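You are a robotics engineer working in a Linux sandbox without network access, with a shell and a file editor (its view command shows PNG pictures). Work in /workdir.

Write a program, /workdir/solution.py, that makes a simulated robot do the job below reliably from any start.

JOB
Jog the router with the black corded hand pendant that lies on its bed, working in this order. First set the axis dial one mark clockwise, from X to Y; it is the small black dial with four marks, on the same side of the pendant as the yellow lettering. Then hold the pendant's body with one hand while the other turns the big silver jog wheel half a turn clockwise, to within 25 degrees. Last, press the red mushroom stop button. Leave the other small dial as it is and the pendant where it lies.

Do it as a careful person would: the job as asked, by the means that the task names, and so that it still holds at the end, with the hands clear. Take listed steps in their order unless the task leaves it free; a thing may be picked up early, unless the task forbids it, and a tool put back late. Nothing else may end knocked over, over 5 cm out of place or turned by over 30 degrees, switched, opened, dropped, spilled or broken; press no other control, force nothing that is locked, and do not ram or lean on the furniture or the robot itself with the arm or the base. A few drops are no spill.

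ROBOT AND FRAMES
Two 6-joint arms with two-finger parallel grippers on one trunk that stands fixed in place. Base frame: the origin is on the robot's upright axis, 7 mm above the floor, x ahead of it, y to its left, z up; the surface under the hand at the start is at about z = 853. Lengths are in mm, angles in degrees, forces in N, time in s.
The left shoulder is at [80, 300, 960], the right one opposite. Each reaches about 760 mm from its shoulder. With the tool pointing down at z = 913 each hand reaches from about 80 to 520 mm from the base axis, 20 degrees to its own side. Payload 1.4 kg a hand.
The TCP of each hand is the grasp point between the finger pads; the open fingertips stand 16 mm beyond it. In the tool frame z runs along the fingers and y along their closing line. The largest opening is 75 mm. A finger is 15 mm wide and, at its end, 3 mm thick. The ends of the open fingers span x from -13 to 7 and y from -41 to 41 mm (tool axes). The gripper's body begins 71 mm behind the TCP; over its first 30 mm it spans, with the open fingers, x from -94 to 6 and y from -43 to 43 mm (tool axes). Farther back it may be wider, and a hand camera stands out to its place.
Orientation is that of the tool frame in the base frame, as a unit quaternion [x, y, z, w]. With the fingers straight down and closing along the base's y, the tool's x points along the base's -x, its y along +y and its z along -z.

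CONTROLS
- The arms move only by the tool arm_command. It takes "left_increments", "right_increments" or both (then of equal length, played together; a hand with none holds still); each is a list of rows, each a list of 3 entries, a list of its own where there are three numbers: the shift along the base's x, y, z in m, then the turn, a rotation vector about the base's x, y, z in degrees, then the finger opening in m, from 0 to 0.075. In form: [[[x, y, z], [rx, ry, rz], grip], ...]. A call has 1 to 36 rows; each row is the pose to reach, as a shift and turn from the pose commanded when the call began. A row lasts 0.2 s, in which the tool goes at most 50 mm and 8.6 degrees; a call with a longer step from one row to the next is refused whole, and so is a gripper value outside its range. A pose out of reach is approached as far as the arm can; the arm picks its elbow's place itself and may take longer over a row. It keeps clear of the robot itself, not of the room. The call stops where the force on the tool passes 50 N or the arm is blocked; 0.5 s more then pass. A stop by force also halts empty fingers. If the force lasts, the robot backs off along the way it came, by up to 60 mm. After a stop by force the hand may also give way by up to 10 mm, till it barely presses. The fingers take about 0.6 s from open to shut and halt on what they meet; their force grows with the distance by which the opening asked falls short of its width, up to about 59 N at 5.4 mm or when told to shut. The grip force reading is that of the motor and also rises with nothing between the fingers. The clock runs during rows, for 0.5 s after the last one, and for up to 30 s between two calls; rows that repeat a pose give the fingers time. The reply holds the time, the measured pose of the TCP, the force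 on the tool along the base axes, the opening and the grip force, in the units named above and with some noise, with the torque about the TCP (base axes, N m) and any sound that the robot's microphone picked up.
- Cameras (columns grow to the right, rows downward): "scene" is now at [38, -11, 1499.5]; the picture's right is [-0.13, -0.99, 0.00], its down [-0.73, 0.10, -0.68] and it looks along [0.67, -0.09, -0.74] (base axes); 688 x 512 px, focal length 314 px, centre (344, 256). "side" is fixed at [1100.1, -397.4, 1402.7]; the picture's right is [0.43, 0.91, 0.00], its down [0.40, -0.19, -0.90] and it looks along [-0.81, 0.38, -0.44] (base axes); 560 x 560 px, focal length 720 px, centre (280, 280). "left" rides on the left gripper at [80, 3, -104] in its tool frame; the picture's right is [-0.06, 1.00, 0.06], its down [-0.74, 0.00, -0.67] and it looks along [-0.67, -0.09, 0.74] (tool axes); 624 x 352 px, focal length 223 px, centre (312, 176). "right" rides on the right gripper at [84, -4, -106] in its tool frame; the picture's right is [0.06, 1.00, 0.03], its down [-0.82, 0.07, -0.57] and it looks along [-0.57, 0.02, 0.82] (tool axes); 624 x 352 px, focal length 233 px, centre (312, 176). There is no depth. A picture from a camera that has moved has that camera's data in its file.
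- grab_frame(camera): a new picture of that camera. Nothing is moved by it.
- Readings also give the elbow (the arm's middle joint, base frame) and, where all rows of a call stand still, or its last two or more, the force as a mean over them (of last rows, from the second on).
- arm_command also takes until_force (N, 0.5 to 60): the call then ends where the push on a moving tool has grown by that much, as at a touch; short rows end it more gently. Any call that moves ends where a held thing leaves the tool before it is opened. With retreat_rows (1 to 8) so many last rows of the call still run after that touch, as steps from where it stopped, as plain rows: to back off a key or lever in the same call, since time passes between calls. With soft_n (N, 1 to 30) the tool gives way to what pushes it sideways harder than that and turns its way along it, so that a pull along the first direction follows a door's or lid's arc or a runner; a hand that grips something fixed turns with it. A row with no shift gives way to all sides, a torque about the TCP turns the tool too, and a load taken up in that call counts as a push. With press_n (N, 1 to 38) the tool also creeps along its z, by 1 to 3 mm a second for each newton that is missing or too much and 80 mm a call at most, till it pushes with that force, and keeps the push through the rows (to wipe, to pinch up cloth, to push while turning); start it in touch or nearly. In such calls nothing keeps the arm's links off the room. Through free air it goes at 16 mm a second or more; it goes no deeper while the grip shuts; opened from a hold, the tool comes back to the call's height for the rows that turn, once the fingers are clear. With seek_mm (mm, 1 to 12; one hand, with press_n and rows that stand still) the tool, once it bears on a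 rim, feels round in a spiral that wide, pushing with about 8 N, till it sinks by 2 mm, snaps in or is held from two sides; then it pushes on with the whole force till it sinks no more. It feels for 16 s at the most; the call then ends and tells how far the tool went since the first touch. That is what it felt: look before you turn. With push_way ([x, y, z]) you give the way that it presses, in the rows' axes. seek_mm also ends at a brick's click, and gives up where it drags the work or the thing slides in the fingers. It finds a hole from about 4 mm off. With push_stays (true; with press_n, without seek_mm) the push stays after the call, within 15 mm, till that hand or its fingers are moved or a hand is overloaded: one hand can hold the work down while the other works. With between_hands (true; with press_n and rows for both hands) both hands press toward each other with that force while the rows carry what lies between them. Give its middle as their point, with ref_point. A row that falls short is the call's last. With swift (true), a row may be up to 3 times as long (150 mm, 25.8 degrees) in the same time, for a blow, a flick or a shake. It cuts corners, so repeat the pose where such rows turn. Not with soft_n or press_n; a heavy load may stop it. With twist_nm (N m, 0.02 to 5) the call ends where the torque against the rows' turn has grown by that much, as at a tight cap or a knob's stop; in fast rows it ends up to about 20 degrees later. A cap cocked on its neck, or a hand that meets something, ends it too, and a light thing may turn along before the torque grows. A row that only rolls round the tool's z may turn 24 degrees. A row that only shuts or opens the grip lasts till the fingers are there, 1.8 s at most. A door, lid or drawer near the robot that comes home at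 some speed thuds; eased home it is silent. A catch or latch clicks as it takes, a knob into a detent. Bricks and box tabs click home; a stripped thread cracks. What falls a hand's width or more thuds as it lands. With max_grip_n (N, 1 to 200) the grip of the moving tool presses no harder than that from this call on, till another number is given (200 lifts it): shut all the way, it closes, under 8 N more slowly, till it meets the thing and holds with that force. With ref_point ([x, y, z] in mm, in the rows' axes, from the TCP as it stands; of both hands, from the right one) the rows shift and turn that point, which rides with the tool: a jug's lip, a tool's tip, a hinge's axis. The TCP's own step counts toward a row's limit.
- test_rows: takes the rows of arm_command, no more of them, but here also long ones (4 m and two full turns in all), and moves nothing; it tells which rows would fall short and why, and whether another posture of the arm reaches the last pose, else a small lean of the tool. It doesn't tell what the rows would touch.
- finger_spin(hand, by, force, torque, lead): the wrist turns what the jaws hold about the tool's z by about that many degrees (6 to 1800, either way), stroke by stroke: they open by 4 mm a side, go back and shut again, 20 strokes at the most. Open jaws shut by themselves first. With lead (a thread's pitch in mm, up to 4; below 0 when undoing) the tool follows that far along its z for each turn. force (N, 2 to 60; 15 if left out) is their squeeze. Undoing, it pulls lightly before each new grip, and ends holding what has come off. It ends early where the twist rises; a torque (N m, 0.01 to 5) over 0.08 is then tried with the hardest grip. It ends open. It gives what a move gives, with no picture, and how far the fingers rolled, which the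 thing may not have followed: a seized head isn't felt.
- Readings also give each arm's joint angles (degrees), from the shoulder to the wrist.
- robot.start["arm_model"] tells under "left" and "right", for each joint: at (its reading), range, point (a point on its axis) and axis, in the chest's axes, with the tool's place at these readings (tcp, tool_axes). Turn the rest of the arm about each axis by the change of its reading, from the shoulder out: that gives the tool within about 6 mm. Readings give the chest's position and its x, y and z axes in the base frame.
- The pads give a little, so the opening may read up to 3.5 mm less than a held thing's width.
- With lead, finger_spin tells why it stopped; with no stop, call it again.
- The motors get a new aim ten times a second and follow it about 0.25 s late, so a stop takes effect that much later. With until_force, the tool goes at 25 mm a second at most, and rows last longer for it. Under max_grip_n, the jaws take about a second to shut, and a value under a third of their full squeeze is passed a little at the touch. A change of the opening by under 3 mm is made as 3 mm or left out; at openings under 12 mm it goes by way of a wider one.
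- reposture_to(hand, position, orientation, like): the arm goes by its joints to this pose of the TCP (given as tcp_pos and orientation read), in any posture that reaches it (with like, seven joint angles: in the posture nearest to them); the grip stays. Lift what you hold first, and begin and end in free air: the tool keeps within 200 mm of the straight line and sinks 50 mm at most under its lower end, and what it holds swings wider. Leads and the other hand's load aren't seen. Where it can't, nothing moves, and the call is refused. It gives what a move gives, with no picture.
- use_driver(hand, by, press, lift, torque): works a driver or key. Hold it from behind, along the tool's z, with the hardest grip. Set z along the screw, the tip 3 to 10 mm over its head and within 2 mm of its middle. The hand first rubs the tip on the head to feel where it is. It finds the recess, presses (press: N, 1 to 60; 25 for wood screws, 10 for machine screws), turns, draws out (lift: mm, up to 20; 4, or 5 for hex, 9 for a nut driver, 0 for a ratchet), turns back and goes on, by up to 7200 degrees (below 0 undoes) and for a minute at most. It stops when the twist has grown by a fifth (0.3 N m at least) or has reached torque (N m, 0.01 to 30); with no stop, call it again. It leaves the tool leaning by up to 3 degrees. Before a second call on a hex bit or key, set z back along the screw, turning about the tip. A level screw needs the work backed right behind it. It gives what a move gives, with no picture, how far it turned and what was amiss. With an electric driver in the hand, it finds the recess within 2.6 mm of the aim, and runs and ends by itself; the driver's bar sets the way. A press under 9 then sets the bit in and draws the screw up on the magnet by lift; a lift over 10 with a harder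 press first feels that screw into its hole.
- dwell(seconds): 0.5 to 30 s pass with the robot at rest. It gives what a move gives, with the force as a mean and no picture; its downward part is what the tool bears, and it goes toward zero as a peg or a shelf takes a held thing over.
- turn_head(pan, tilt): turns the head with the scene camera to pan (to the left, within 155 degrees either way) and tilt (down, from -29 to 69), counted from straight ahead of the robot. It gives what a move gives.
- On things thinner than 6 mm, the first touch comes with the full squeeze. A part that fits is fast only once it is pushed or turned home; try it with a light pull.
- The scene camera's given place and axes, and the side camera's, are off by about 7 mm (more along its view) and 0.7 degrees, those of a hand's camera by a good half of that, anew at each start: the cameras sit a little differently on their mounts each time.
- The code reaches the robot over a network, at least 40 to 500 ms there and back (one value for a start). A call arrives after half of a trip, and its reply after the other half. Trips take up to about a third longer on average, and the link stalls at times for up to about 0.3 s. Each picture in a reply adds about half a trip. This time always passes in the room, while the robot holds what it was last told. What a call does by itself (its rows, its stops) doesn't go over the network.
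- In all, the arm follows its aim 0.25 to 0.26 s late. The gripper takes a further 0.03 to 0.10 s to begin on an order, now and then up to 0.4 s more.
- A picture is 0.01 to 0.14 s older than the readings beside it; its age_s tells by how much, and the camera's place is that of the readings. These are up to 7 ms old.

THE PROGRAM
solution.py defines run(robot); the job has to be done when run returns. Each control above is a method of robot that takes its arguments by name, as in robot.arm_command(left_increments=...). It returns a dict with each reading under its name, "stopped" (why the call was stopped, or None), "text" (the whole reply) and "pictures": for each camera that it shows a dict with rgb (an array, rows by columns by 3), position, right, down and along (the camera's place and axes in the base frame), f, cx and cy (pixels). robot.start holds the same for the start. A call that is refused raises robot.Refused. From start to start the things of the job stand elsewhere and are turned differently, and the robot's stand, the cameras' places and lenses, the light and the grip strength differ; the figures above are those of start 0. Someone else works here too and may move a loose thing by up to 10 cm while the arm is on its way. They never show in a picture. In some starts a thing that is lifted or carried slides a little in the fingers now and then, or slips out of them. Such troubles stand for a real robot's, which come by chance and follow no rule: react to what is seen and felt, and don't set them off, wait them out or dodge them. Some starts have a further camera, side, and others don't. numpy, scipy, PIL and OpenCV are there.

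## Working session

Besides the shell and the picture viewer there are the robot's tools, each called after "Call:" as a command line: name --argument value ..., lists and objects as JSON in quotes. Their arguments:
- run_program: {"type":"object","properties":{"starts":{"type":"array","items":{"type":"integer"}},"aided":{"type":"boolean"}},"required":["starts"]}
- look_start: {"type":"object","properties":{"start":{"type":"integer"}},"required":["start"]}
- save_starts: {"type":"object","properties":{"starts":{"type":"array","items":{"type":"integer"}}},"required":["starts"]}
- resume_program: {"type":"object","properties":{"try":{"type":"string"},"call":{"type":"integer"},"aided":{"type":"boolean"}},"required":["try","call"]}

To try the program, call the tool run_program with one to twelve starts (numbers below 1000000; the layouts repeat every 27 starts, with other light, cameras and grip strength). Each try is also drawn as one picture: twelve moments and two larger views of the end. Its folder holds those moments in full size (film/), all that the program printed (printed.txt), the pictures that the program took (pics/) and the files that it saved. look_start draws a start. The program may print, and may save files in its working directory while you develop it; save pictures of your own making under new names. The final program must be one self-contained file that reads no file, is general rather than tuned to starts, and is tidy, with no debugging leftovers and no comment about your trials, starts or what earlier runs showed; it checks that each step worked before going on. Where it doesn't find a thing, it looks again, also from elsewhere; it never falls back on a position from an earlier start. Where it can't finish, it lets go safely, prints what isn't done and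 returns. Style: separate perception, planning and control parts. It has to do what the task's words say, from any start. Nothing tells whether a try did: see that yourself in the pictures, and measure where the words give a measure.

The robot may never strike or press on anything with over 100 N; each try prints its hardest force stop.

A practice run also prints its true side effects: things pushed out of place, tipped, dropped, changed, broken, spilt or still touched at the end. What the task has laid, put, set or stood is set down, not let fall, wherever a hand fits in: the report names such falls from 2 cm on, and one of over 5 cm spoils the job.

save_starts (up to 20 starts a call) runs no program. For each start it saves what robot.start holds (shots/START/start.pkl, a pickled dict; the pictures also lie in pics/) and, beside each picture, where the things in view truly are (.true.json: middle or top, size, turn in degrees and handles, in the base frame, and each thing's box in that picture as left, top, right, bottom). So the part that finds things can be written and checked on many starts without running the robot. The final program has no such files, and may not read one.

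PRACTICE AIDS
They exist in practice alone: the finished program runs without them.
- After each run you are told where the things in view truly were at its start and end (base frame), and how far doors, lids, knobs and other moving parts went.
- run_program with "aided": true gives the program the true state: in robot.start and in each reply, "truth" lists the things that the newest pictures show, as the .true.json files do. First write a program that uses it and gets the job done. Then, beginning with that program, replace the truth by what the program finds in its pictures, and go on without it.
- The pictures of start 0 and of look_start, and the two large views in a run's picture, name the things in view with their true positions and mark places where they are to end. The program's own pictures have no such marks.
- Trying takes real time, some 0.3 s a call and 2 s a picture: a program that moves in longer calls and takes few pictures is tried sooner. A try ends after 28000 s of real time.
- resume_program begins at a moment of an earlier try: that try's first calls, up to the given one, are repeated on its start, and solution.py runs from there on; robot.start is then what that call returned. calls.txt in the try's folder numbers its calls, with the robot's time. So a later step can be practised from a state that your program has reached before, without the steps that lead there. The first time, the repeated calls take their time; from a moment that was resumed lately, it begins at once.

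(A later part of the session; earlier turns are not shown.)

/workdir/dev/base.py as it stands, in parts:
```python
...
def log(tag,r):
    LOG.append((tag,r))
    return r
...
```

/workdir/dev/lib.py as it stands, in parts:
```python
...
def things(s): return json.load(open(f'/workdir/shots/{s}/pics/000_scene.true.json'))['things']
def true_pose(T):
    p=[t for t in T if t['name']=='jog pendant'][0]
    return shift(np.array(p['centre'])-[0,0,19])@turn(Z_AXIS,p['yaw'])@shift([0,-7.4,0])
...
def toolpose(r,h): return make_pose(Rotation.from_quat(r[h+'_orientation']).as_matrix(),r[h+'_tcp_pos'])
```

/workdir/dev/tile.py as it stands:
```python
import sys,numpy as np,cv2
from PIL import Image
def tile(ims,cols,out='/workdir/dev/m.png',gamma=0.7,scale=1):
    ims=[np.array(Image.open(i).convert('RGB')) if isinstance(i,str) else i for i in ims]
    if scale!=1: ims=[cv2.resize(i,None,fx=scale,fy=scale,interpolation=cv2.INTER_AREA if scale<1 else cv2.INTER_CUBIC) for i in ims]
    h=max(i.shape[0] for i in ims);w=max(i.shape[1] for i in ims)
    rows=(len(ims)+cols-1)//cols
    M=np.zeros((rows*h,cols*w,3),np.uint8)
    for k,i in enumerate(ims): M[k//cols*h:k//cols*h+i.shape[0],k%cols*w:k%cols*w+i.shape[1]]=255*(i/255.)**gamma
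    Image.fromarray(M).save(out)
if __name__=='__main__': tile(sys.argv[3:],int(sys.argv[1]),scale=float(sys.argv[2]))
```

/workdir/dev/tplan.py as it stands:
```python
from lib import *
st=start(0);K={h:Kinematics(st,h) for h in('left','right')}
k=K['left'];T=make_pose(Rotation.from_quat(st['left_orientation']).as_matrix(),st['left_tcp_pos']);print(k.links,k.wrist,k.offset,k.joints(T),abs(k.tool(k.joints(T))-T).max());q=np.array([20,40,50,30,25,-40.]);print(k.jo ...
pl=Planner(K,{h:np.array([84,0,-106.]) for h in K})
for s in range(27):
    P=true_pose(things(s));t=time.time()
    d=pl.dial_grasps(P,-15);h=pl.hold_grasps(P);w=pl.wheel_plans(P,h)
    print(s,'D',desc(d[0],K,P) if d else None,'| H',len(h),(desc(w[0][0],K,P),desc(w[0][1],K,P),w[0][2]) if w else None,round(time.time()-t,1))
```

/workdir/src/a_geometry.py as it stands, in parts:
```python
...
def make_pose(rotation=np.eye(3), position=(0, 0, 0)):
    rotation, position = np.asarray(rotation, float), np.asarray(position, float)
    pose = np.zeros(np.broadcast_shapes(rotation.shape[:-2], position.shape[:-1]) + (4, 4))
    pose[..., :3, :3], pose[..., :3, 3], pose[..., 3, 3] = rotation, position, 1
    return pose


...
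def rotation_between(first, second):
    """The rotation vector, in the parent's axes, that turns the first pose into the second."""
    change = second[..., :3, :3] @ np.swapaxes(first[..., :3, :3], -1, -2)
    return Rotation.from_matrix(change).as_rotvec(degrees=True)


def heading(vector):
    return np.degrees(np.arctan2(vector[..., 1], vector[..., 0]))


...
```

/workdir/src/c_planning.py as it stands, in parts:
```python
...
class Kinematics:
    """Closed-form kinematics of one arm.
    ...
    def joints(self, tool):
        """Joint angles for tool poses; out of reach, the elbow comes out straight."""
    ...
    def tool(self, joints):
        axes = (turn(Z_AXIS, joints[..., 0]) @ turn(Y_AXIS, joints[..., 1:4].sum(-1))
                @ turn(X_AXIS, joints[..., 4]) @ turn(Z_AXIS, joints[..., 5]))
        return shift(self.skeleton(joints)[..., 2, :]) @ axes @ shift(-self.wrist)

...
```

```bash
cd /workdir && cat solution.py; cat dev/an1.py dev/an2.py dev/tper.py dev/kin.py; ls runs/005_start4 runs/005_start4/pics; cat runs/005_start4/calls.txt | head -30
```

```text
import numpy as np, pickle, json, time
from scipy.spatial.transform import Rotation as Rot
def rotv(v):
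    a=np.linalg.norm(v)
    if a<1e-12: return np.eye(3)
    x,y,z=v/a; K=np.array([[0,-z,y],[z,0,-x],[-y,x,0]])
    return np.eye(3)+np.sin(a)*K+(1-np.cos(a))*K@K
def Rz(a): return rotv(np.array([0,0,np.radians(a)]))
def Ry(a): return rotv(np.array([0,np.radians(a),0]))
def Rx(a): return rotv(np.array([np.radians(a),0,0]))
DOWN=np.diag([-1.,1,-1])
def tool(az,tilt,lean=0): return Rz(az)@Rx(lean)@Ry(-tilt)@DOWN
LOG=[]
def log(tag,r):
    LOG.append((tag,r))
    return r
class H:
    def __init__(s,robot,side):
        s.robot=robot;s.side=side
        s.p=np.array(robot.start[side+'_tcp_pos']);s.R=Rot.from_quat(robot.start[side+'_orientation']).as_matrix();s.g=robot.start[side+'_opening']
        s.g=min(s.g,75)
    def go(s,p,R,g=None,step=35,ang=7,hold=2,**kw):
        if g is not None: s.g=g
        d=np.array(p,float)-s.p; w=Rot.from_matrix(R@s.R.T).as_rotvec(degrees=True)
        n=int(max(1,np.ceil(np.linalg.norm(d)/step),np.ceil(np.linalg.norm(w)/ang)))
        rows=[[(d*min(1,i/n)/1000).tolist(),(w*min(1,i/n)).tolist(),s.g/1000] for i in range(1,n+1+hold)]
        t=time.time()
        r=s.robot.arm_command(**{s.side+'_increments':rows},**kw)
        s.p=np.array(p,float);s.R=R
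        m=np.array(r[s.side+'_tcp_pos']);Rm=Rot.from_quat(r[s.side+'_orientation']).as_matrix()
        print(s.side,'t',r['t'],'err',np.round(m-s.p,1),np.round(Rot.from_matrix(Rm@R.T).as_rotvec(degrees=True),1),'F',r[s.side+'_force'],r[s.side+'_moment'],'q',r[s.side+'_joint angles'],r[s.side+'_opening'],r['stopped'],list(r['pictures']),round(time.time()-t,1))
        return log('go',r)
def run(robot):
    T={t['name']:t for t in robot.start['truth']}
    p=T['jog pendant'];c=np.array(p['centre']);c[2]=p['foot_top_z'][0];yaw=p['yaw']
    log('start',robot.start)
    for side,by in (('left',300),('right',-300)):
        A=H(robot,side);home=(A.p.copy()+[0,0,90],A.R.copy())
        d=c[:2]-[60,by];az=np.degrees(np.arctan2(d[1],d[0]));r=min(np.linalg.norm(d),680)
        tilt=(r-430)/4.2
        q=np.r_[[60,by]+d/np.linalg.norm(d)*r,c[2]+115]
        def go(*a,pic=False,**k):
            r=A.go(*a,**k);r['cmd']=(side,A.p.copy(),A.R.copy())
            if pic: log('pic',robot.grab_frame(camera=side))
        go(*home);go(q+[0,0,30],tool(az,tilt),pic=True)
        go(q,tool(az,tilt),pic=True);go(q,tool(az,tilt),hold=8)
        for v in ([0,2,0],[0,4,0],[0,6,0],[0,8,0],[0,20,0],[0,18,0],[0,16,0],[0,14,0],[0,12,0],[0,0,0],[0,-20,0],[0,0,0],[-2,0,0],[-4,0,0],[-6,0,0],[-20,0,0],[0,0,0],[0,0,2],[0,0,4],[0,0,6],[0,0,8],[0,0,20],[0,0,18],[0,0,16],[0,0,14],[0,0,12],[0,0,10],[0,0,0]):
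            print(v,end=' ');go(q+Rz(az)@v,tool(az,tilt),hold=1,pic=np.abs(v).max() in(0,20))
        for a in (15,0,-15,0):
            print(a,end=' ');go(q,tool(az+a,tilt),pic=True,ang=4)
        go(q+Rz(az)@[-80,0,0],tool(az,tilt),pic=True)
        go(q+Rz(az)@[-120,0,-45],tool(az,tilt),pic=True)
        go(q+Rz(az)@[-120,0,20],tool(az,tilt))
        go(*home)
    pickle.dump(LOG,open('log.pkl','wb'))
from kin import *
np.set_printoptions(suppress=True,linewidth=200,precision=2)
for run in ('005_start4','005_start11','005_start14'):
    L=pickle.load(open(f'/workdir/runs/{run}/log.pkl','rb'));st=L[0][1];arms={h:Arm(st,h) for h in('left','right')};prev={};n=0
    keys=set(L[1][1].keys())
    for tag,r in L:
        if tag!='go': continue
        h,p,R=r['cmd'];q=np.array(r[h+'_joint angles'])[[0,1,3,4,5,6]]
        a=arms[h];qc=q.copy()
        for it in range(8):
            pp,RR,P,A=a.fk(qc);p0,R0,_,_=a.fk(q)
            e=np.r_[p-np.array(r[h+'_tcp_pos'])+p0-pp,Rot.from_matrix(R@Rot.from_quat(r[h+'_orientation']).as_matrix().T@R0@RR.T).as_rotvec()]
            qc+=np.degrees(np.linalg.solve(np.vstack([np.cross(A,pp-P).T,A.T]),e))
        n=n+1 if h in prev else 0
        if (run=='005_start11' and h=='right') or n<3: print(run[4:],h[0],n,'dq',qc-prev.get(h,qc),'err',q-qc,(np.array(r[h+'_tcp_pos'])-p).round(1),r['t'],set(r.keys())-keys-{"right joints allow a turn about the tool's z of",'left_mean force','right_mean force'} or '')
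        prev[h]=qc
from kin import *
from trk import *
from tile import tile
np.set_printoptions(suppress=True,linewidth=200,precision=1)
par,_=pickle.load(open('V.pkl','rb'));P=parts(par);ims=[]
for run in ('005_start4','005_start11','005_start14'):
    L=pickle.load(open(f'/workdir/runs/{run}/log.pkl','rb'));st=L[0][1];arms={h:Arm(st,h) for h in('left','right')}
    p=[x for x in st['truth'] if x['name']=='jog pendant'][0];c=np.array(p['centre']);c[2]-=19;prev={};n=0
    for tag,r in L[1:]:
        if tag=='go': last=r;continue
        h,pic=list(r['pictures'].items())[0];n=n+1 if h in prev else 0
        Rc,pc=campose(pic);Rc=Rot.from_matrix(Rc).as_matrix();R0=Rc.T@Rz(p['yaw']);t0=Rc.T@(c-pc);best=None
        rng=np.random.default_rng(0)
        for k in range(8):
            R1=rotv(rng.normal(size=3)*(.025 if h in prev else .05)*(k>0))@prev.get(h,np.eye(3))@R0
            try: R,t,C,res=refine(pic,R1,redshift(pic,R1,t0),P,rads=(10,8,8,5,5,3,2,2))
            except Exception as e: continue
            sc=(abs(res)<.6).sum()
            if best is None or sc>best[0]: best=(sc,R,t,len(res))
        sc,R,t,N=best;prev[h]=R@R0.T
        Rt=Rz(p['yaw'])@R.T;pt=c-Rt@t;tcp=np.array(last[h+'_tcp_pos']);true=pt+Rt@Rc.T@(tcp-pc)
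        q=np.array(last[h+'_joint angles'])[[0,1,3,4,5,6]];_,_,PP,A=arms[h].fk(q);w=Rot.from_matrix(Rt@Rc.T).as_rotvec()
        dq=np.linalg.solve(A[3:].T,w);rest=true-tcp-np.cross(A[3:],tcp-PP[3:]).T@dq;Z=Rz(q[0]*(1 if h=='right' else -1)).T
        if run!='005_start14': print(run[9:],h[0],n,sc,N,'dpos',Z@(true-tcp),'wrist',np.degrees(dq),'rest',Z@rest)
        if n in(1,12): ims.append(draw(pic,R,t,P,s=1.3))
tile(ims,4)
from lib import *
E=[];F=[];t=time.time()
for s in range(40):
    st=start(s);P=true_pose(things(s));p=find_pendant(Picture(st['pictures']['scene']),857)
    if p is None: print(s,'none');continue
    E.append(np.r_[p[:3,3]-P[:3,3],rotation_between(P,p)[2]])
    for h in('left','right'):
        pic=Picture(st['pictures'][h]);g=inverse(pic.pose)@toolpose(st,h);f=find_fingers(pic,g,75);F.append([f.support,f.doubt,*(f.pose-g)[:3,3]])
E=np.array(E);F=np.array(F);np.set_printoptions(precision=2);print(E.mean(0),E.std(0),abs(E).max(0),np.sort(F[:,0])[:8],F.mean(0),F.std(0),(time.time()-t)/40)
np.set_printoptions(precision=1)
for run in ('005_start4','005_start11','005_start14'):
    L=pickle.load(open(f'/workdir/runs/{run}/log.pkl','rb'));st=L[0][1];P=true_pose(st['truth']);p=find_pendant(Picture(st['pictures']['scene']),857);C={};R={'left':[],'right':[]}
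    for h in R:
        pic=Picture(st['pictures'][h]);C[h]=find_fingers(pic,inverse(pic.pose)@toolpose(st,h),75).pose
    for tag,r in L[1:]:
        if tag=='go': last=r;continue
        h,d=list(r['pictures'].items())[0];pic=Picture(d);T=toolpose(last,h);t=time.time()
        f=track_pendant(pic,C[h]@inverse(T)@p,hand_solids(C[h],75),(0,0,55),True)
        true=P@inverse(f.pose)@C[h];R[h].append(np.r_[true[:3,3]-T[:3,3],rotation_between(T,true),f.support*100,f.count,f.doubt,time.time()-t])
    for h in R:
        a=np.array(R[h]);m=np.median(a,0);print(run,h,m)
        for i,x in enumerate(a):
            if abs(x-m)[:3].max()>2.5 or abs(x-m)[3:6].max()>1.2: print('   ',i,x)
import numpy as np, pickle, json
from scipy.spatial.transform import Rotation as Rot
def rotv(v):
    a=np.linalg.norm(v)
    if a<1e-12: return np.eye(3)
    x,y,z=v/a; K=np.array([[0,-z,y],[z,0,-x],[-y,x,0]])
    return np.eye(3)+np.sin(a)*K+(1-np.cos(a))*K@K
class Arm:
    def __init__(s,start,side):
        m=start['arm_model'][side]; k=[0,1,3,4,5,6]
        c=np.array(start['chest position'])
        s.at=np.array(m['at'])[k]; s.rng=np.array(m['range'])[k]
        s.pt=np.array(m['point'])[k]+c; s.ax=np.array(m['axis'])[k]; s.ax/=np.linalg.norm(s.ax,axis=1)[:,None]
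        s.tcp=np.array(m['tcp'])+c; s.R=Rot.from_matrix(np.array(m['tool_axes']).T).as_matrix()
    def fk(s,q):
        R=np.eye(3);t=np.zeros(3);P=[];A=[]
        for i in range(6):
            P.append(R@s.pt[i]+t);A.append(R@s.ax[i])
            r=rotv(s.ax[i]*np.radians(q[i]-s.at[i]))
            t=R@(s.pt[i]-r@s.pt[i])+t;R=R@r
        return R@s.tcp+t,R@s.R,np.array(P),np.array(A)
    def ik(s,p,R,q=None,margin=3):
        q=s.at.copy() if q is None else np.array(q,float)
        lo=s.rng[:,0]+margin;hi=s.rng[:,1]-margin; lo[2]=30
        for it in range(60):
            pp,RR,P,A=s.fk(q)
            e=np.r_[p-pp,200*Rot.from_matrix(R@RR.T).as_rotvec()]
            if np.linalg.norm(e)<0.3: return q,0
            J=np.vstack([np.cross(A,pp-P).T,200*A.T])
            d=np.degrees(np.linalg.solve(J.T@J+100*np.eye(6),J.T@e))
            d*=min(1,25/np.abs(d).max())
            qn=np.clip(q+d,lo,hi)
            if np.abs(qn-q).max()<0.01: break
            q=qn
        return q,np.linalg.norm(e)
def truth(s):
    return {t['name']:t for t in json.load(open(f'/workdir/shots/{s}/pics/000_scene.true.json'))['things']}
def start(s): return pickle.load(open(f'/workdir/shots/{s}/start.pkl','rb'))
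def Rz(a): return rotv(np.array([0,0,np.radians(a)]))
def Ry(a): return rotv(np.array([0,np.radians(a),0]))
def Rx(a): return rotv(np.array([np.radians(a),0,0]))
DOWN=np.diag([-1.,1,-1])
def tool(az,tilt,lean=0): return Rz(az)@Rx(lean)@Ry(-tilt)@DOWN
runs/005_start4:
calls.txt
film
film.png
log.pkl
pics
printed.txt
solution.py

runs/005_start4/pics:
000_left.json
000_left.png
000_right.json
000_right.png
000_scene.json
000_scene.png
000_side.json
000_side.png
003_left.json
003_left.png
006_left.json
006_left.png
014_left.json
014_left.png
021_left.json
021_left.png
023_left.json
023_left.png
025_left.json
025_left.png
031_left.json
031_left.png
033_left.json
033_left.png
040_left.json
040_left.png
049_left.json
049_left.png
051_left.json
051_left.png
053_left.json
053_left.png
056_left.json
056_left.png
058_left.json
058_left.png
060_left.json
060_left.png
063_left.json
063_left.png
069_right.json
069_right.png
071_right.json
071_right.png
080_right.json
080_right.png
087_right.json
087_right.png
089_right.json
089_right.png
091_right.json
091_right.png
097_right.json
097_right.png
099_right.json
099_right.png
106_right.json
106_right.png
114_right.json
114_right.png
117_right.json
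117_right.png
119_right.json
119_right.png
121_right.json
121_right.png
124_right.json
124_right.png
126_right.json
126_right.png
128_right.json
128_right.png
1 1.6 s arm_command
2 4.1 s arm_command
3 4.2 s grab_frame
4 5.5 s arm_command
5 5.6 s grab_frame
6 8.0 s arm_command
7 9.0 s arm_command
8 10.0 s arm_command
9 11.0 s arm_command
10 12.1 s arm_command
11 13.1 s arm_command
12 13.1 s grab_frame
13 14.2 s arm_command
14 15.2 s arm_command
15 16.2 s arm_command
16 17.2 s arm_command
17 18.2 s arm_command
18 18.3 s grab_frame
19 19.4 s arm_command
20 19.5 s grab_frame
21 20.5 s arm_command
22 20.6 s grab_frame
23 21.7 s arm_command
24 22.7 s arm_command
25 23.7 s arm_command
26 24.8 s arm_command
27 24.9 s grab_frame
28 26.0 s arm_command
29 26.1 s grab_frame
30 27.1 s arm_command
```

View /workdir/start0/pics/000_scene.png

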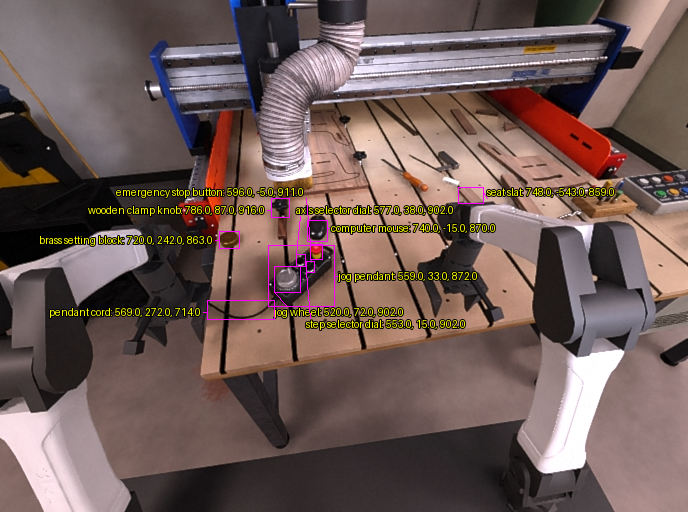

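View /workdir/start0/pics/000_side.png

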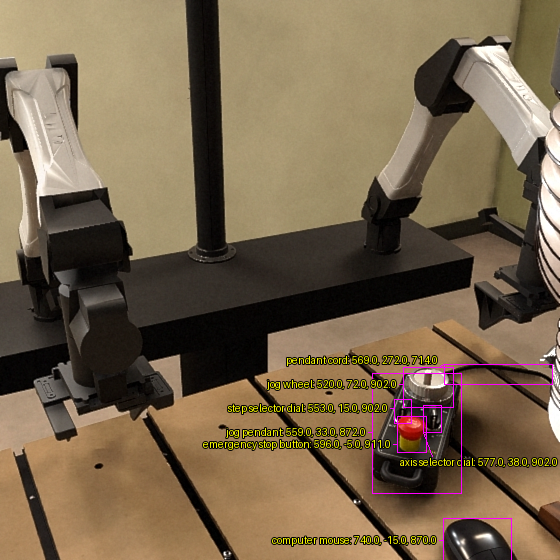

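```bash
cd /workdir/dev && python3 tplan.py; python3 - <<'E'
from lib import *
for s in range(27):
    P=true_pose(things(s));print(s,P[:3,3],round(heading(P[:3,1])),end=' | ')
print()
print(json.dumps(things(0))[:2500])
E
```

```text
[263.9 252.3  74. ] [ -43.9   -0.  -166.3] 20.00099997500125 [-0.3 26.7 79.4 73.5  0.3  0.2] 1.1102230246251565e-16
[ 20.  40.  50.  30.  25. -40.]
0 D l w7.00 c1.4 tilt44 b105 lean0 bend60 | H 34 ('r w9.40 c6.7 tilt49 b170 lean10 bend47', 'l w46.40 c8.1 tilt28 b140 lean0 bend50', 60) 0.4
1 D r w19.00 c6.2 tilt64 b15 lean6 bend30 | H 153 ('l w71.00 c1.3 tilt52 b-90 lean0 bend42', 'r w46.40 c13.3 tilt64 b10 lean0 bend18', 20) 0.1
2 D l w7.00 c0.4 tilt24 b-75 lean0 bend56 | H 361 ('l w71.00 c0.8 tilt52 b-90 lean0 bend96', 'r w46.40 c2.8 tilt44 b45 lean0 bend44', 60) 0.7
3 D None | H 0 None 0.1
4 D r w19.00 c1.7 tilt56 b15 lean0 bend72 | H 229 ('l w71.00 c0.6 tilt48 b-90 lean0 bend46', 'r w46.40 c2.3 tilt48 b45 lean0 bend53', 60) 0.5
5 D l w19.00 c1.5 tilt48 b15 lean0 bend58 | H 37 ('l w9.40 c6.6 tilt49 b10 lean-10 bend51', 'r w46.40 c8.3 tilt44 b85 lean0 bend52', 60) 0.2
6 D l w7.00 c0.3 tilt28 b105 lean0 bend54 | H 52 ('r w9.40 c6.6 tilt49 b170 lean10 bend53', 'l w46.40 c7.9 tilt16 b150 lean0 bend54', 60) 0.6
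7 D None | H 62 ('r w9.40 c6.3 tilt41 b-180 lean10 bend42', 'l w46.40 c8.1 tilt52 b165 lean0 bend50', 60) 0.2
8 D l w7.00 c1.1 tilt32 b-75 lean0 bend43 | H 602 ('r w43.40 c4.8 tilt52 b-90 lean0 bend70', 'l w46.40 c8.5 tilt44 b-120 lean0 bend58', 30) 0.7
9 D r w19.00 c1.3 tilt36 b15 lean0 bend49 | H 427 ('l w71.00 c0.4 tilt44 b-90 lean0 bend65', 'r w46.40 c4.8 tilt60 b40 lean0 bend42', 30) 0.5
10 D r w7.00 c0.1 tilt16 b105 lean0 bend51 | H 31 ('r w71.00 c3.1 tilt12 b90 lean0 bend29', 'l w46.40 c11.0 tilt64 b60 lean6 bend82', 45) 0.3
11 D r w19.00 c2.5 tilt60 b15 lean6 bend66 | H 40 ('l w9.40 c7.0 tilt51 b0 lean-20 bend48', 'r w46.40 c8.8 tilt56 b50 lean0 bend54', 60) 0.2
12 D r w19.00 c1.5 tilt48 b15 lean0 bend49 | H 436 ('l w71.00 c0.5 tilt48 b-90 lean0 bend53', 'r w46.40 c5.1 tilt60 b10 lean0 bend40', 30) 0.4
13 D r w7.00 c1.1 tilt25 b-75 lean-6 bend41 | H 342 ('r w71.00 c0.4 tilt44 b-90 lean0 bend83', 'l w46.40 c3.4 tilt60 b165 lean0 bend80', 45) 0.6
14 D r w19.00 c1.7 tilt56 b15 lean0 bend52 | H 471 ('l w71.00 c0.8 tilt52 b-90 lean0 bend88', 'r w46.40 c6.1 tilt60 b10 lean0 bend36', 30) 0.4
15 D r w7.00 c3.7 tilt40 b-83 lean0 bend43 | H 445 ('r w71.00 c0.8 tilt52 b-90 lean0 bend85', 'l w46.40 c3.6 tilt56 b-165 lean0 bend71', 45) 0.6
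16 D r w19.00 c1.4 tilt44 b15 lean0 bend71 | H 239 ('l w71.00 c1.0 tilt52 b-90 lean0 bend45', 'r w46.40 c2.4 tilt32 b60 lean0 bend51', 60) 0.8
17 D l w7.00 c2.1 tilt48 b105 lean-6 bend39 | H 0 None 0.1
18 D r w7.00 c0.6 tilt36 b105 lean0 bend53 | H 6 None 0.1
19 D r w7.00 c2.5 tilt41 b-75 lean12 bend53 | H 500 ('l w9.40 c7.1 tilt51 b170 lean20 bend65', 'r w46.40 c11.7 tilt56 b-30 lean0 bend36', 30) 0.3
20 D r w19.00 c1.5 tilt48 b15 lean0 bend51 | H 609 ('l w71.00 c0.8 tilt52 b-90 lean0 bend88', 'r w46.40 c5.1 tilt56 b10 lean0 bend39', 30) 0.6
21 D l w7.00 c0.2 tilt24 b-75 lean0 bend48 | H 638 ('l w71.00 c0.4 tilt44 b-90 lean0 bend100', 'r w46.40 c7.6 tilt56 b5 lean0 bend38', 20) 0.9
22 D r w19.00 c3.9 tilt64 b15 lean6 bend51 | H 35 ('l w9.40 c7.1 tilt51 b0 lean-20 bend46', 'r w46.40 c11.2 tilt64 b25 lean0 bend45', 30) 0.1
23 D l w19.00 c1.5 tilt44 b15 lean0 bend47 | H 91 ('l w9.40 c5.6 tilt37 b0 lean-10 bend49', 'r w46.40 c7.4 tilt56 b70 lean0 bend50', 60) 0.3
24 D r w19.00 c7.6 tilt65 b7 lean-12 bend36 | H 192 None 0.1
25 D r w7.00 c0.8 tilt40 b105 lean0 bend46 | H 4 ('l w9.40 c14.0 tilt58 b20 lean-20 bend31', 'r w46.40 c15.4 tilt32 b120 lean0 bend52', 60) 0.2
26 D l w19.00 c11.8 tilt45 b-157 lean-12 bend39 | H 207 ('r w71.00 c0.8 tilt48 b-90 lean0 bend43', 'l w46.40 c3.0 tilt48 b-160 lean0 bend51', 45) 0.4
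0 [553.9  38.3 853. ] -46 | 1 [671.6  81.5 859. ] 119 | 2 [517.4  69.4 852. ] 117 | 3 [ 629.2 -102.1  852. ] -23 | 4 [576.3  12.7 863. ] 100 | 5 [596.3   5.6 861. ] 60 | 6 [501.4  86.9 868. ] -41 | 7 [615.  -35.9 851. ] -74 | 8 [550.4  72.9 850. ] 179 | 9 [566.6 -42.8 867. ] 128 | 10 [ 474.6 -132.8  853. ] 6 | 11 [650.6 -57.4 857. ] 87 | 12 [ 602.2 -125.   850. ] 147 | 13 [528.1 -78.3 852. ] -115 | 14 [589.1  36.9 859. ] 146 | 15 [568.    0.5 858. ] -132 | 16 [533.9 -32.4 861. ] 89 | 17 [588.7  -4.1 861. ] -7 | 18 [ 568.7 -128.2  856. ] 9 | 19 [604.4 -39.8 868. ] 174 | 20 [567.5 -14.5 852. ] 152 | 21 [522.1  68.8 851. ] 163 | 22 [692.4 -24.3 863. ] 101 | 23 [605.1  46.7 861. ] 83 | 24 [689.1  25.9 859. ] 146 | 25 [565.5 -42.6 862. ] 29 | 26 [607.7  43.9 867. ] -111 | 
[{"name": "axis selector dial", "centre": [577.0, 38.0, 902.0], "handles": [[577.0, 38.0, 907.0]], "moves": "turns", "axis": [0.0, 0.0, -1.0], "pivot": [577.0, 38.0, 891.0], "now": -15.0, "shut_open": [-45.0, 45.0], "box": [296, 254, 305, 266]}, {"name": "jog pendant", "centre": [559.0, 33.0, 872.0], "size": [72.0, 215.0, 38.0], "yaw": -136.0, "tilt": 0, "foot_top_z": [853.0, 891.0], "box": [268, 245, 334, 306]}, {"name": "jog wheel", "centre": [520.0, 72.0, 902.0], "handles": [[530.0, 62.0, 923.0]], "moves": "turns", "axis": [0.0, 0.0, -1.0], "pivot": [520.0, 73.0, 891.0], "now": 0.0, "shut_open": [0.0, 360.0], "box": [274, 266, 300, 292]}, {"name": "emergency stop button", "centre": [596.0, -5.0, 911.0], "handles": [[596.0, -5.0, 919.0]], "moves": "slides", "axis": [0.0, 0.0, -1.0], "now": 0.0, "shut_open": [0.0, 4.0], "box": [310, 244, 322, 259]}, {"name": "pendant cord", "centre": [569.0, 272.0, 714.0], "corners": [[703.0, 302.0, 696.0], [670.0, 308.0, 558.0], [454.0, 176.0, 856.0], [484.0, 110.0, 869.0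]], "top_z": 869.0, "box": [207, 300, 274, 319]}, {"name": "step selector dial", "centre": [553.0, 15.0, 902.0], "handles": [[553.0, 15.0, 907.0]], "moves": "turns", "axis": [0.0, 0.0, -1.0], "pivot": [553.0, 15.0, 891.0], "now": 0.0, "shut_open": [-35.0, 35.0], "box": [306, 261, 314, 272]}, {"name": "brass setting block", "centre": [720.0, 242.0, 863.0], "size": [52.0, 52.0, 19.0], "yaw": -87.0, "tilt": 0, "foot_top_z": [853.0, 872.0], "box": [219, 231, 239, 248]}, {"name": "seat slat", "centre": [748.0, -543.0, 859.0], "size": [242.0, 42.0, 11.0], "yaw": 9.0, "tilt": 0, "foot_top_z": [853.0, 864.0], "box": [458, 187, 483, 203]}, {"name": "wooden clamp knob", "centre": [786.0, 87.0, 916.0], "handles": [[786.0, 87.0, 921.0]], "moves": "turns", "axis": [0.0, 0.0, 1.0], "pivot": [786.0, 87.0, 882.0], "now": -128.0, "shut_open": [-180.0, 1800.0], "box": [271, 198, 289, 217]}, {"name": "computer mouse", "centre": [740.0, -15.0, 870.0], "size": [101.0, 58.0, 35.0], "yaw": -8.0, "tilt": 0, "foot_top_z": [853.0, 888.0], "box": [307, 220, 327, 241]}]
```

View /workdir/dev/m_scene.png

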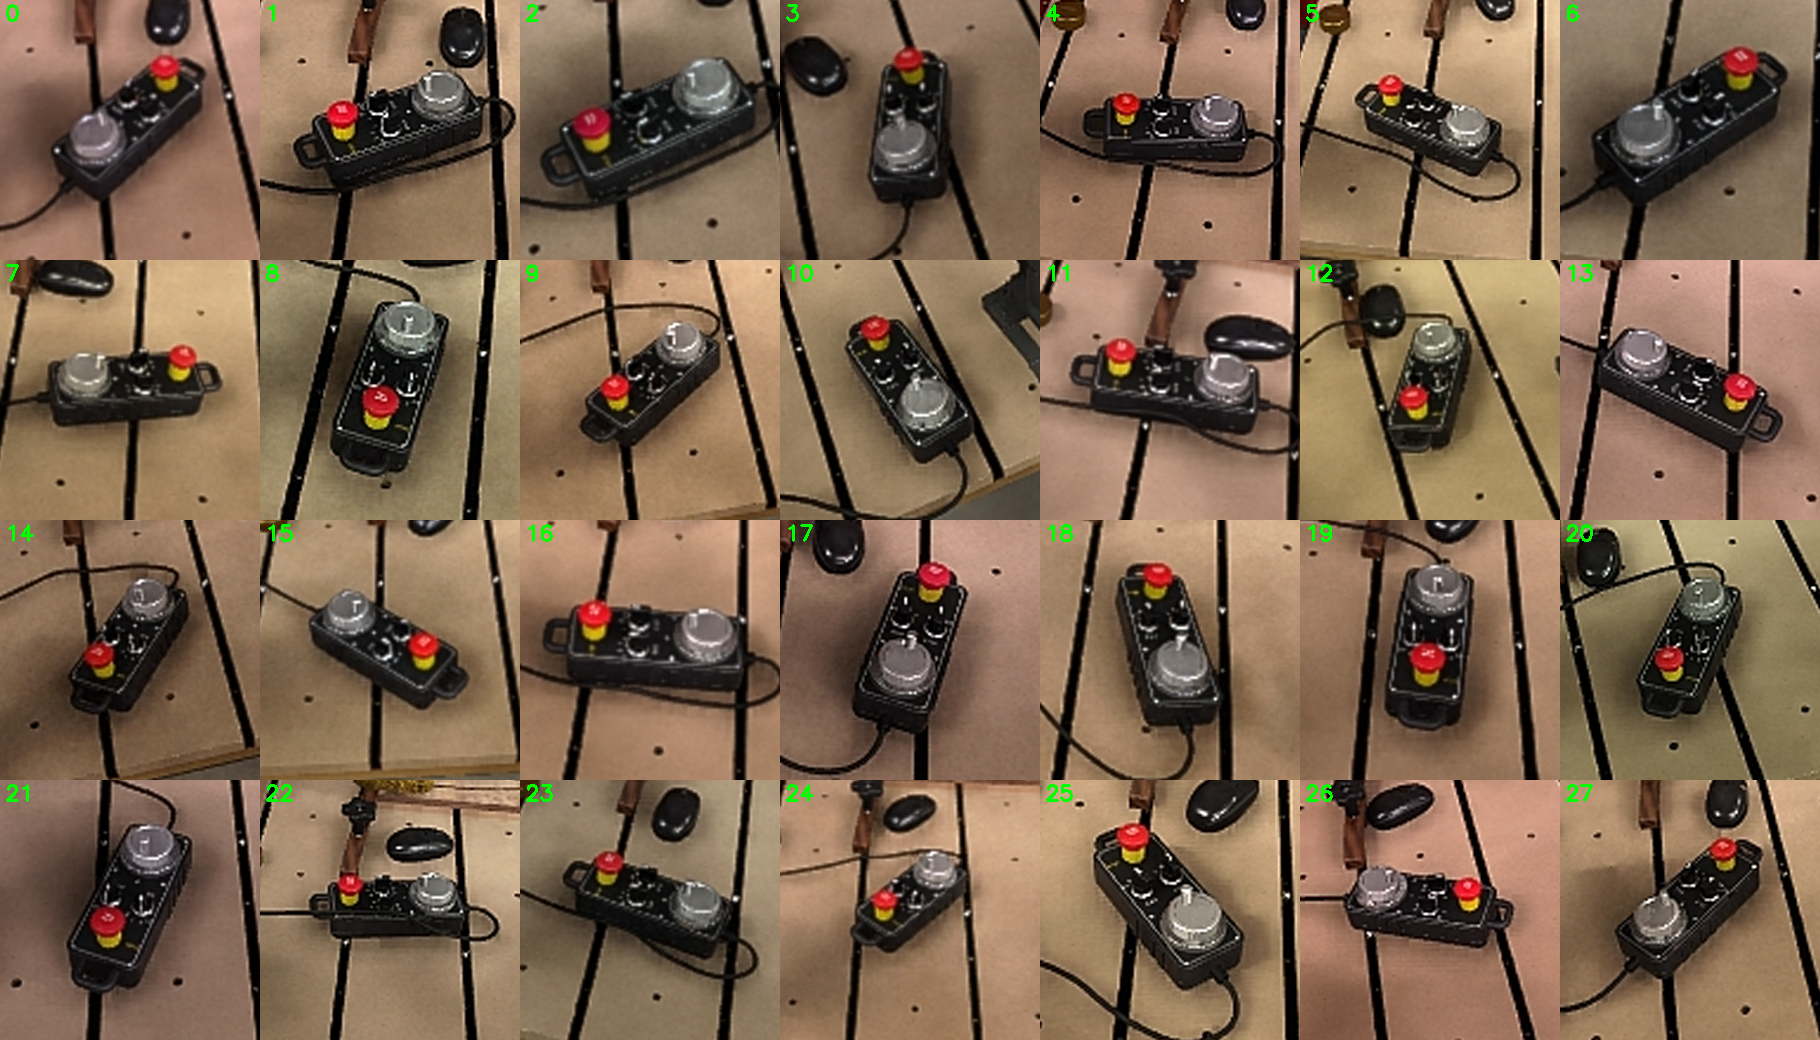

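```bash
cd /workdir/dev && cat > an3.py <<'E'
from lib import *
np.set_printoptions(precision=2)
for run in ('005_start4','005_start11','005_start14'):
    L=pickle.load(open(f'/workdir/runs/{run}/log.pkl','rb'));st=L[0][1];K={h:Kinematics(st,h) for h in('left','right')};D={h:[] for h in K};prev={}
    for tag,r in L:
        if tag!='go': continue
        h,p,R=r['cmd'];k=K[h];T=toolpose(r,h);q=k.joints(T);qc=k.joints(make_pose(R,p))
        Tj=k.tool(q+np.eye(6)*.01);J=np.c_[(Tj[:,:3,3]-T[:3,3])/1000/np.radians(.01),rotation_between(T,Tj)/.01]
        tau=J@np.r_[r[h+'_force'],r[h+'_moment']]
        D[h].append(np.r_[qc-q,tau,q-prev.get(h,q),q]);prev[h]=q
    for h in K:
        a=np.array(D[h]);print(run,h,'q',a[5,18:],'slope',np.array([np.polyfit(a[3:31,i],a[3:31,6+i],1) for i in range(6)]).T.ravel(),'e range',a[3:35,:6].min(0),a[3:35,:6].max(0))
        if run=='005_start4' and h=='left':
            for x in a: print('  moved',x[12:18],'lag',x[:6],'tau',x[6:12])
print(r['text'])
print(st['arm_model']['left']['range'])
E
python3 an3.py
```

```text
005_start4 left q [-26.32  48.51  28.28  70.81   0.42  -1.3 ] slope [-0.67  0.16 -0.2   0.41  0.05 -0.12 -1.37 -1.47 -3.81 -1.84  0.01  0.13] e range [ -2.36   5.3  -26.52  -0.8   -1.33   0.89] [-1.57 14.57 -9.26  8.67  1.39  1.67]
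  moved [0. 0. 0. 0. 0. 0.] lag [-0.   -0.31 -1.01  0.41  0.01  0.  ] tau [ 0.01  0.54  0.45 -0.02  0.   -0.01]
  moved [-26.71  33.34 -62.94  -5.27   1.11  -1.77] lag [-2.13  1.83  0.   -4.83 -0.65  1.46] tau [1.81 1.27 1.84 2.38 1.65 1.64]
  moved [ -0.19  -9.45  28.39 -17.19  -0.26  -0.09] lag [ -1.95   8.17 -16.11   3.18  -0.39   1.55] tau [-0.13  0.31 -0.45 -0.79  0.07 -0.03]
  moved [0. 0. 0. 0. 0. 0.] lag [ -1.95   8.17 -16.11   3.18  -0.39   1.55] tau [ 0.45 -0.29 -0.79 -0.85 -0.1  -0.01]
  moved [ 0.15 -0.05  0.11 -0.06  0.08  0.12] lag [ -1.88   8.22 -16.23   3.24  -0.33   1.6 ] tau [ 0.06  0.27  0.28  0.19  0.01 -0.  ]
  moved [ 0.1   0.09 -0.23  0.16 -0.05  0.12] lag [ -1.76   8.14 -16.02   3.09  -0.15   1.65] tau [-0.47  0.07 -0.4  -0.55  0.17 -0.09]
  moved [ 0.15 -0.05  0.16 -0.1   0.11  0.23] lag [ -1.69   8.21 -16.22   3.21  -0.13   1.6 ] tau [ 0.08  0.53  0.38  0.13 -0.02 -0.05]
  moved [ 0.37  0.03 -0.16  0.15  0.06  0.24] lag [ -1.84   8.21 -16.11   3.09  -0.06   1.53] tau [-0.73 -0.95 -1.7  -1.61  0.2  -0.1 ]
  moved [ 1.45  0.22 -0.53  0.42  0.42  1.19] lag [ -1.98   8.33 -16.25   3.01   0.32   1.39] tau [-0.38  0.72  0.57  0.27  0.08 -0.06]
  moved [-0.05 -0.36  0.68 -0.49  0.07 -0.05] lag [ -2.15   8.61 -16.78   3.42   0.13   1.26] tau [-0.31 -0.58 -1.47 -1.54  0.09 -0.03]
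  moved [-0.11  0.21 -0.37  0.3  -0.01 -0.01] lag [ -2.26   8.32 -16.27   3.05   0.01   1.1 ] tau [ 0.28 -0.35 -1.   -1.08 -0.11  0.03]
  moved [-0.12  0.06 -0.19  0.11 -0.02  0.03] lag [ -2.36   8.2  -15.96   2.88  -0.1    0.89] tau [ 0.55 -0.64 -1.4  -1.43 -0.18  0.03]
  moved [-0.36 -0.44  0.87 -0.42 -0.16 -0.2 ] lag [ -2.22   8.59 -16.72   3.25  -0.07   0.92] tau [-0.01 -0.73 -1.25 -1.13  0.01  0.02]
  moved [-1.42 -0.01 -0.15  0.2  -0.35 -1.08] lag [ -2.12   8.46 -16.29   2.9   -0.52   0.95] tau [-0.01  1.46  1.09  0.47  0.02  0.02]
  moved [-2.46 -0.18 -0.21  0.02 -1.26 -1.95] lag [ -1.86   9.04 -16.86   3.28  -0.59   1.15] tau [ 0.14  1.22  1.4   1.01 -0.04  0.04]
  moved [ 2.15 -0.26  1.16 -0.59  0.62  1.36] lag [ -1.81   8.9  -17.25   3.47   0.12   1.54] tau [-0.27  0.21 -0.24 -0.45  0.07 -0.09]
  moved [-0.03 -0.36  0.54 -0.12 -0.16 -0.13] lag [ -1.78   7.57 -14.53   2.04   0.28   1.67] tau [ 0.12 -0.92 -1.88 -1.82 -0.09  0.  ]
  moved [-0.02 -0.93  1.82 -0.88  0.02  0.09] lag [ -1.76   7.09 -13.67   1.65   0.26   1.58] tau [-0.04 -0.58 -1.49 -1.49  0.   -0.05]
  moved [ 0.05 -0.97  1.71 -0.74  0.03  0.04] lag [ -1.81   6.82 -13.04   1.3    0.23   1.54] tau [-0.3  -0.86 -1.86 -1.76  0.1  -0.07]
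  moved [ 0.06 -5.07  8.17 -3.27  0.12  0.05] lag [-1.86  5.3  -9.26 -0.8   0.11  1.49] tau [-0.08 -1.38 -3.34 -2.98 -0.02 -0.07]
  moved [  0.02   5.12 -10.78   3.83   0.04   0.  ] lag [ -1.89  11.12 -18.71   4.67   0.08   1.49] tau [-0.33  1.32  2.2   1.95  0.05 -0.02]
  moved [ 0.01  0.56 -0.88  0.56 -0.05  0.03] lag [ -1.9   11.39 -19.92   5.38   0.12   1.46] tau [-0.17  0.8   1.65  1.58  0.03 -0.06]
  moved [-0.05  0.57 -1.65  1.24 -0.12 -0.05] lag [ -1.84  11.92 -20.94   5.7    0.24   1.51] tau [ 0.09  0.58  1.7   1.82 -0.04 -0.03]
  moved [ 0.    0.25 -0.84  0.7   0.03 -0.  ] lag [ -1.85  13.68 -24.62   7.5    0.21   1.51] tau [-0.06  0.88  1.89  1.92  0.   -0.04]
  moved [-0.02  0.6  -1.6   0.9  -0.04 -0.01] lag [ -1.82  14.36 -26.03   8.34   0.25   1.52] tau [-0.05  1.38  2.    1.76 -0.03 -0.01]
  moved [ 0.02  2.15 -7.39  5.1  -0.01  0.05] lag [ -1.84  11.05 -18.64   4.4    0.26   1.48] tau [-0.19  0.7   1.48  1.68  0.04 -0.04]
  moved [ 0.04 -0.23  1.67 -0.94  0.12 -0.05] lag [ -1.88  11.47 -20.31   5.15   0.15   1.52] tau [-0.04  1.29  1.98  1.93 -0.01 -0.06]
  moved [-0.01  0.4  -0.14 -0.01 -0.03  0.12] lag [ -1.88  11.26 -20.17   4.98   0.17   1.4 ] tau [-0.19 -1.06 -0.81 -0.38  0.03 -0.06]
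  moved [-0.02 -0.47  1.79 -1.19  0.01 -0.05] lag [ -1.86  11.92 -21.96   5.97   0.16   1.45] tau [-0.36 -0.99 -1.12 -0.87  0.14 -0.12]
  moved [ 0.02 -0.25  1.82 -0.98  0.03 -0.02] lag [ -1.88  12.36 -23.78   6.76   0.13   1.47] tau [-0.19 -0.59 -1.35 -1.44  0.06 -0.05]
  moved [-0.   -0.02  0.62 -0.49  0.03 -0.01] lag [ -1.88  12.58 -24.4    7.05   0.1    1.48] tau [ 0.02 -0.98 -1.67 -1.6  -0.04 -0.05]
  moved [-0.06 -1.34  4.99 -3.39 -0.09 -0.06] lag [ -1.82   8.89 -17.1    3.17   0.19   1.53] tau [-0.26 -0.71 -1.42 -1.37  0.07 -0.05]
  moved [ -1.37   0.43  -2.87   1.89  -8.57 -13.54] lag [ -2.31  14.57 -26.52   8.67  -1.33   1.5 ] tau [-0.13  1.51  2.48  2.31  0.06  0.12]
  moved [ 1.42 -0.47  3.3  -2.55  8.73 13.43] lag [ -1.88   8.93 -17.53   3.84   0.03   1.64] tau [-0.26 -0.29 -1.15 -1.29  0.05 -0.05]
  moved [ 1.55  0.84 -4.05  3.07  8.74 14.19] lag [ -1.57  14.19 -25.76   8.16   1.39   1.02] tau [-0.34  0.2   0.7   0.82  0.05 -0.09]
  moved [ -1.27  -0.89   3.72  -2.91  -8.19 -13.66] lag [ -2.16   8.98 -17.19   3.68  -0.52   1.11] tau [ 0.24  1.33  1.2   0.68 -0.05  0.04]
  moved [  0.23 -23.26  37.74 -14.45   0.08   0.06] lag [-2.39  3.53 -5.74 -2.35 -0.6   1.06] tau [-0.55 -0.5  -1.79 -1.42  0.19 -0.07]
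  moved [  0.1   -7.56  20.18 -12.52   0.05  -0.03] lag [-2.48  3.14 -4.26 -3.55 -0.65  1.09] tau [ 0.09 -0.78 -2.24 -1.47  0.01 -0.02]
  moved [ -0.07  -1.68 -11.2   13.1    0.07   0.14] lag [-2.41  3.32 -5.93 -2.29 -0.72  0.95] tau [ 0.04  1.36  1.07  0.21 -0.01  0.06]
  moved [ 30.98   7.49 -10.12  38.3   -2.18   2.67] lag [-4.55  1.62 -4.14 -1.07  1.   -1.41] tau [-0.11  0.51  1.04  0.57  0.13 -0.08]
005_start4 right q [30.46 49.25 28.6  64.75 -0.09  1.51] slope [-0.57  0.1  -0.12  0.32  0.15 -0.13  0.93 -0.8  -2.19 -1.2  -0.02 -0.17] e range [  1.19   4.08 -23.48  -1.87  -1.08  -1.66] [ 2.09 12.2  -6.74  6.75  1.11 -1.03]
005_start11 left q [-30.46  58.22  24.88  37.78  -0.05  -0.18] slope [-0.42  0.7  -0.56  1.37 -0.02 -0.14 -0.17  0.37  0.59  0.56  0.04 -0.02] e range [-0.18 -1.35 -3.92 -0.88 -0.34 -0.43] [0.31 1.48 1.13 0.99 0.5  0.39]
005_start11 right q [23.17 54.32 27.22 48.76  0.21  0.33] slope [-1.18  0.78 -0.38  0.68  0.05 -0.16  0.01  0.32  0.42  0.39 -0.01  0.  ] e range [-0.22 -1.76 -4.54 -1.81 -0.61 -0.39] [0.27 1.23 3.46 2.08 0.71 0.52]
005_start14 left q [-24.74  50.48  25.79  70.2    0.64  -0.81] slope [-0.87  0.11 -0.14  0.34  0.11 -0.12 -0.95 -0.71 -2.17 -1.81  0.02  0.07] e range [ -1.48   3.58 -21.13   0.97  -1.04   0.47] [-0.71 11.17 -7.1   8.08  0.44  1.21]
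005_start14 right q [32.99 52.22 26.26 56.01 -0.08  0.79] slope [-1.19  0.19 -0.17  0.43  0.05 -0.09  0.35 -0.28 -0.37 -0.18  0.04 -0.06] e range [  0.1    0.73 -14.7    0.03  -0.76  -0.81] [ 0.68  8.06 -2.36  6.59  0.58 -0.01]
t: 106.7
left_tcp_pos: [381.5, 314.8, 975.8]
left_orientation: [-0.01, 1.0, 0.007, -0.02]
left_force: [-2.8, -0.5, -0.8]
left_mean force: [-4.03, -0.16, -1.15]
left_moment: [-0.02, -0.05, 0.04]
left_opening: 75.1
left_grasp_force: 0.0
left_joint angles: [-2.1, 23.0, 0.0, 78.3, 81.0, 90.8, -0.8]
left_elbow: [182.9, 304.0, 1202.9]
right_tcp_pos: [391.5, -307.6, 972.7]
right_orientation: [0.006, 1.0, -0.002, -0.003]
right_force: [-3.3, 0.3, -1.2]
right_mean force: [-4.19, 0.05, -1.67]
right_moment: [0.05, 0.01, -0.07]
right_opening: 75.1
right_grasp_force: 0.1
right_joint angles: [-1.1, 23.5, 0.0, 77.8, 79.1, 90.2, -0.4]
right_elbow: [185.0, -302.2, 1202.1]
right joints allow a turn about the tool's z of: [120.0, -120.0]
chest position: [-0.2, -0.0, 960.1]
chest axes: [[1.0, 0.0, 0.0], [0.0, 1.0, 0.0], [0.0, 0.0, 1.0]]
head pan, tilt: [-13.6, 53.9]
[[-148.0, 173.0], [-88.0, 118.0], [0.0, 0.0], [2.0, 175.0], [-88.0, 88.0], [2.0, 178.0], [-118.0, 118.0]]
```

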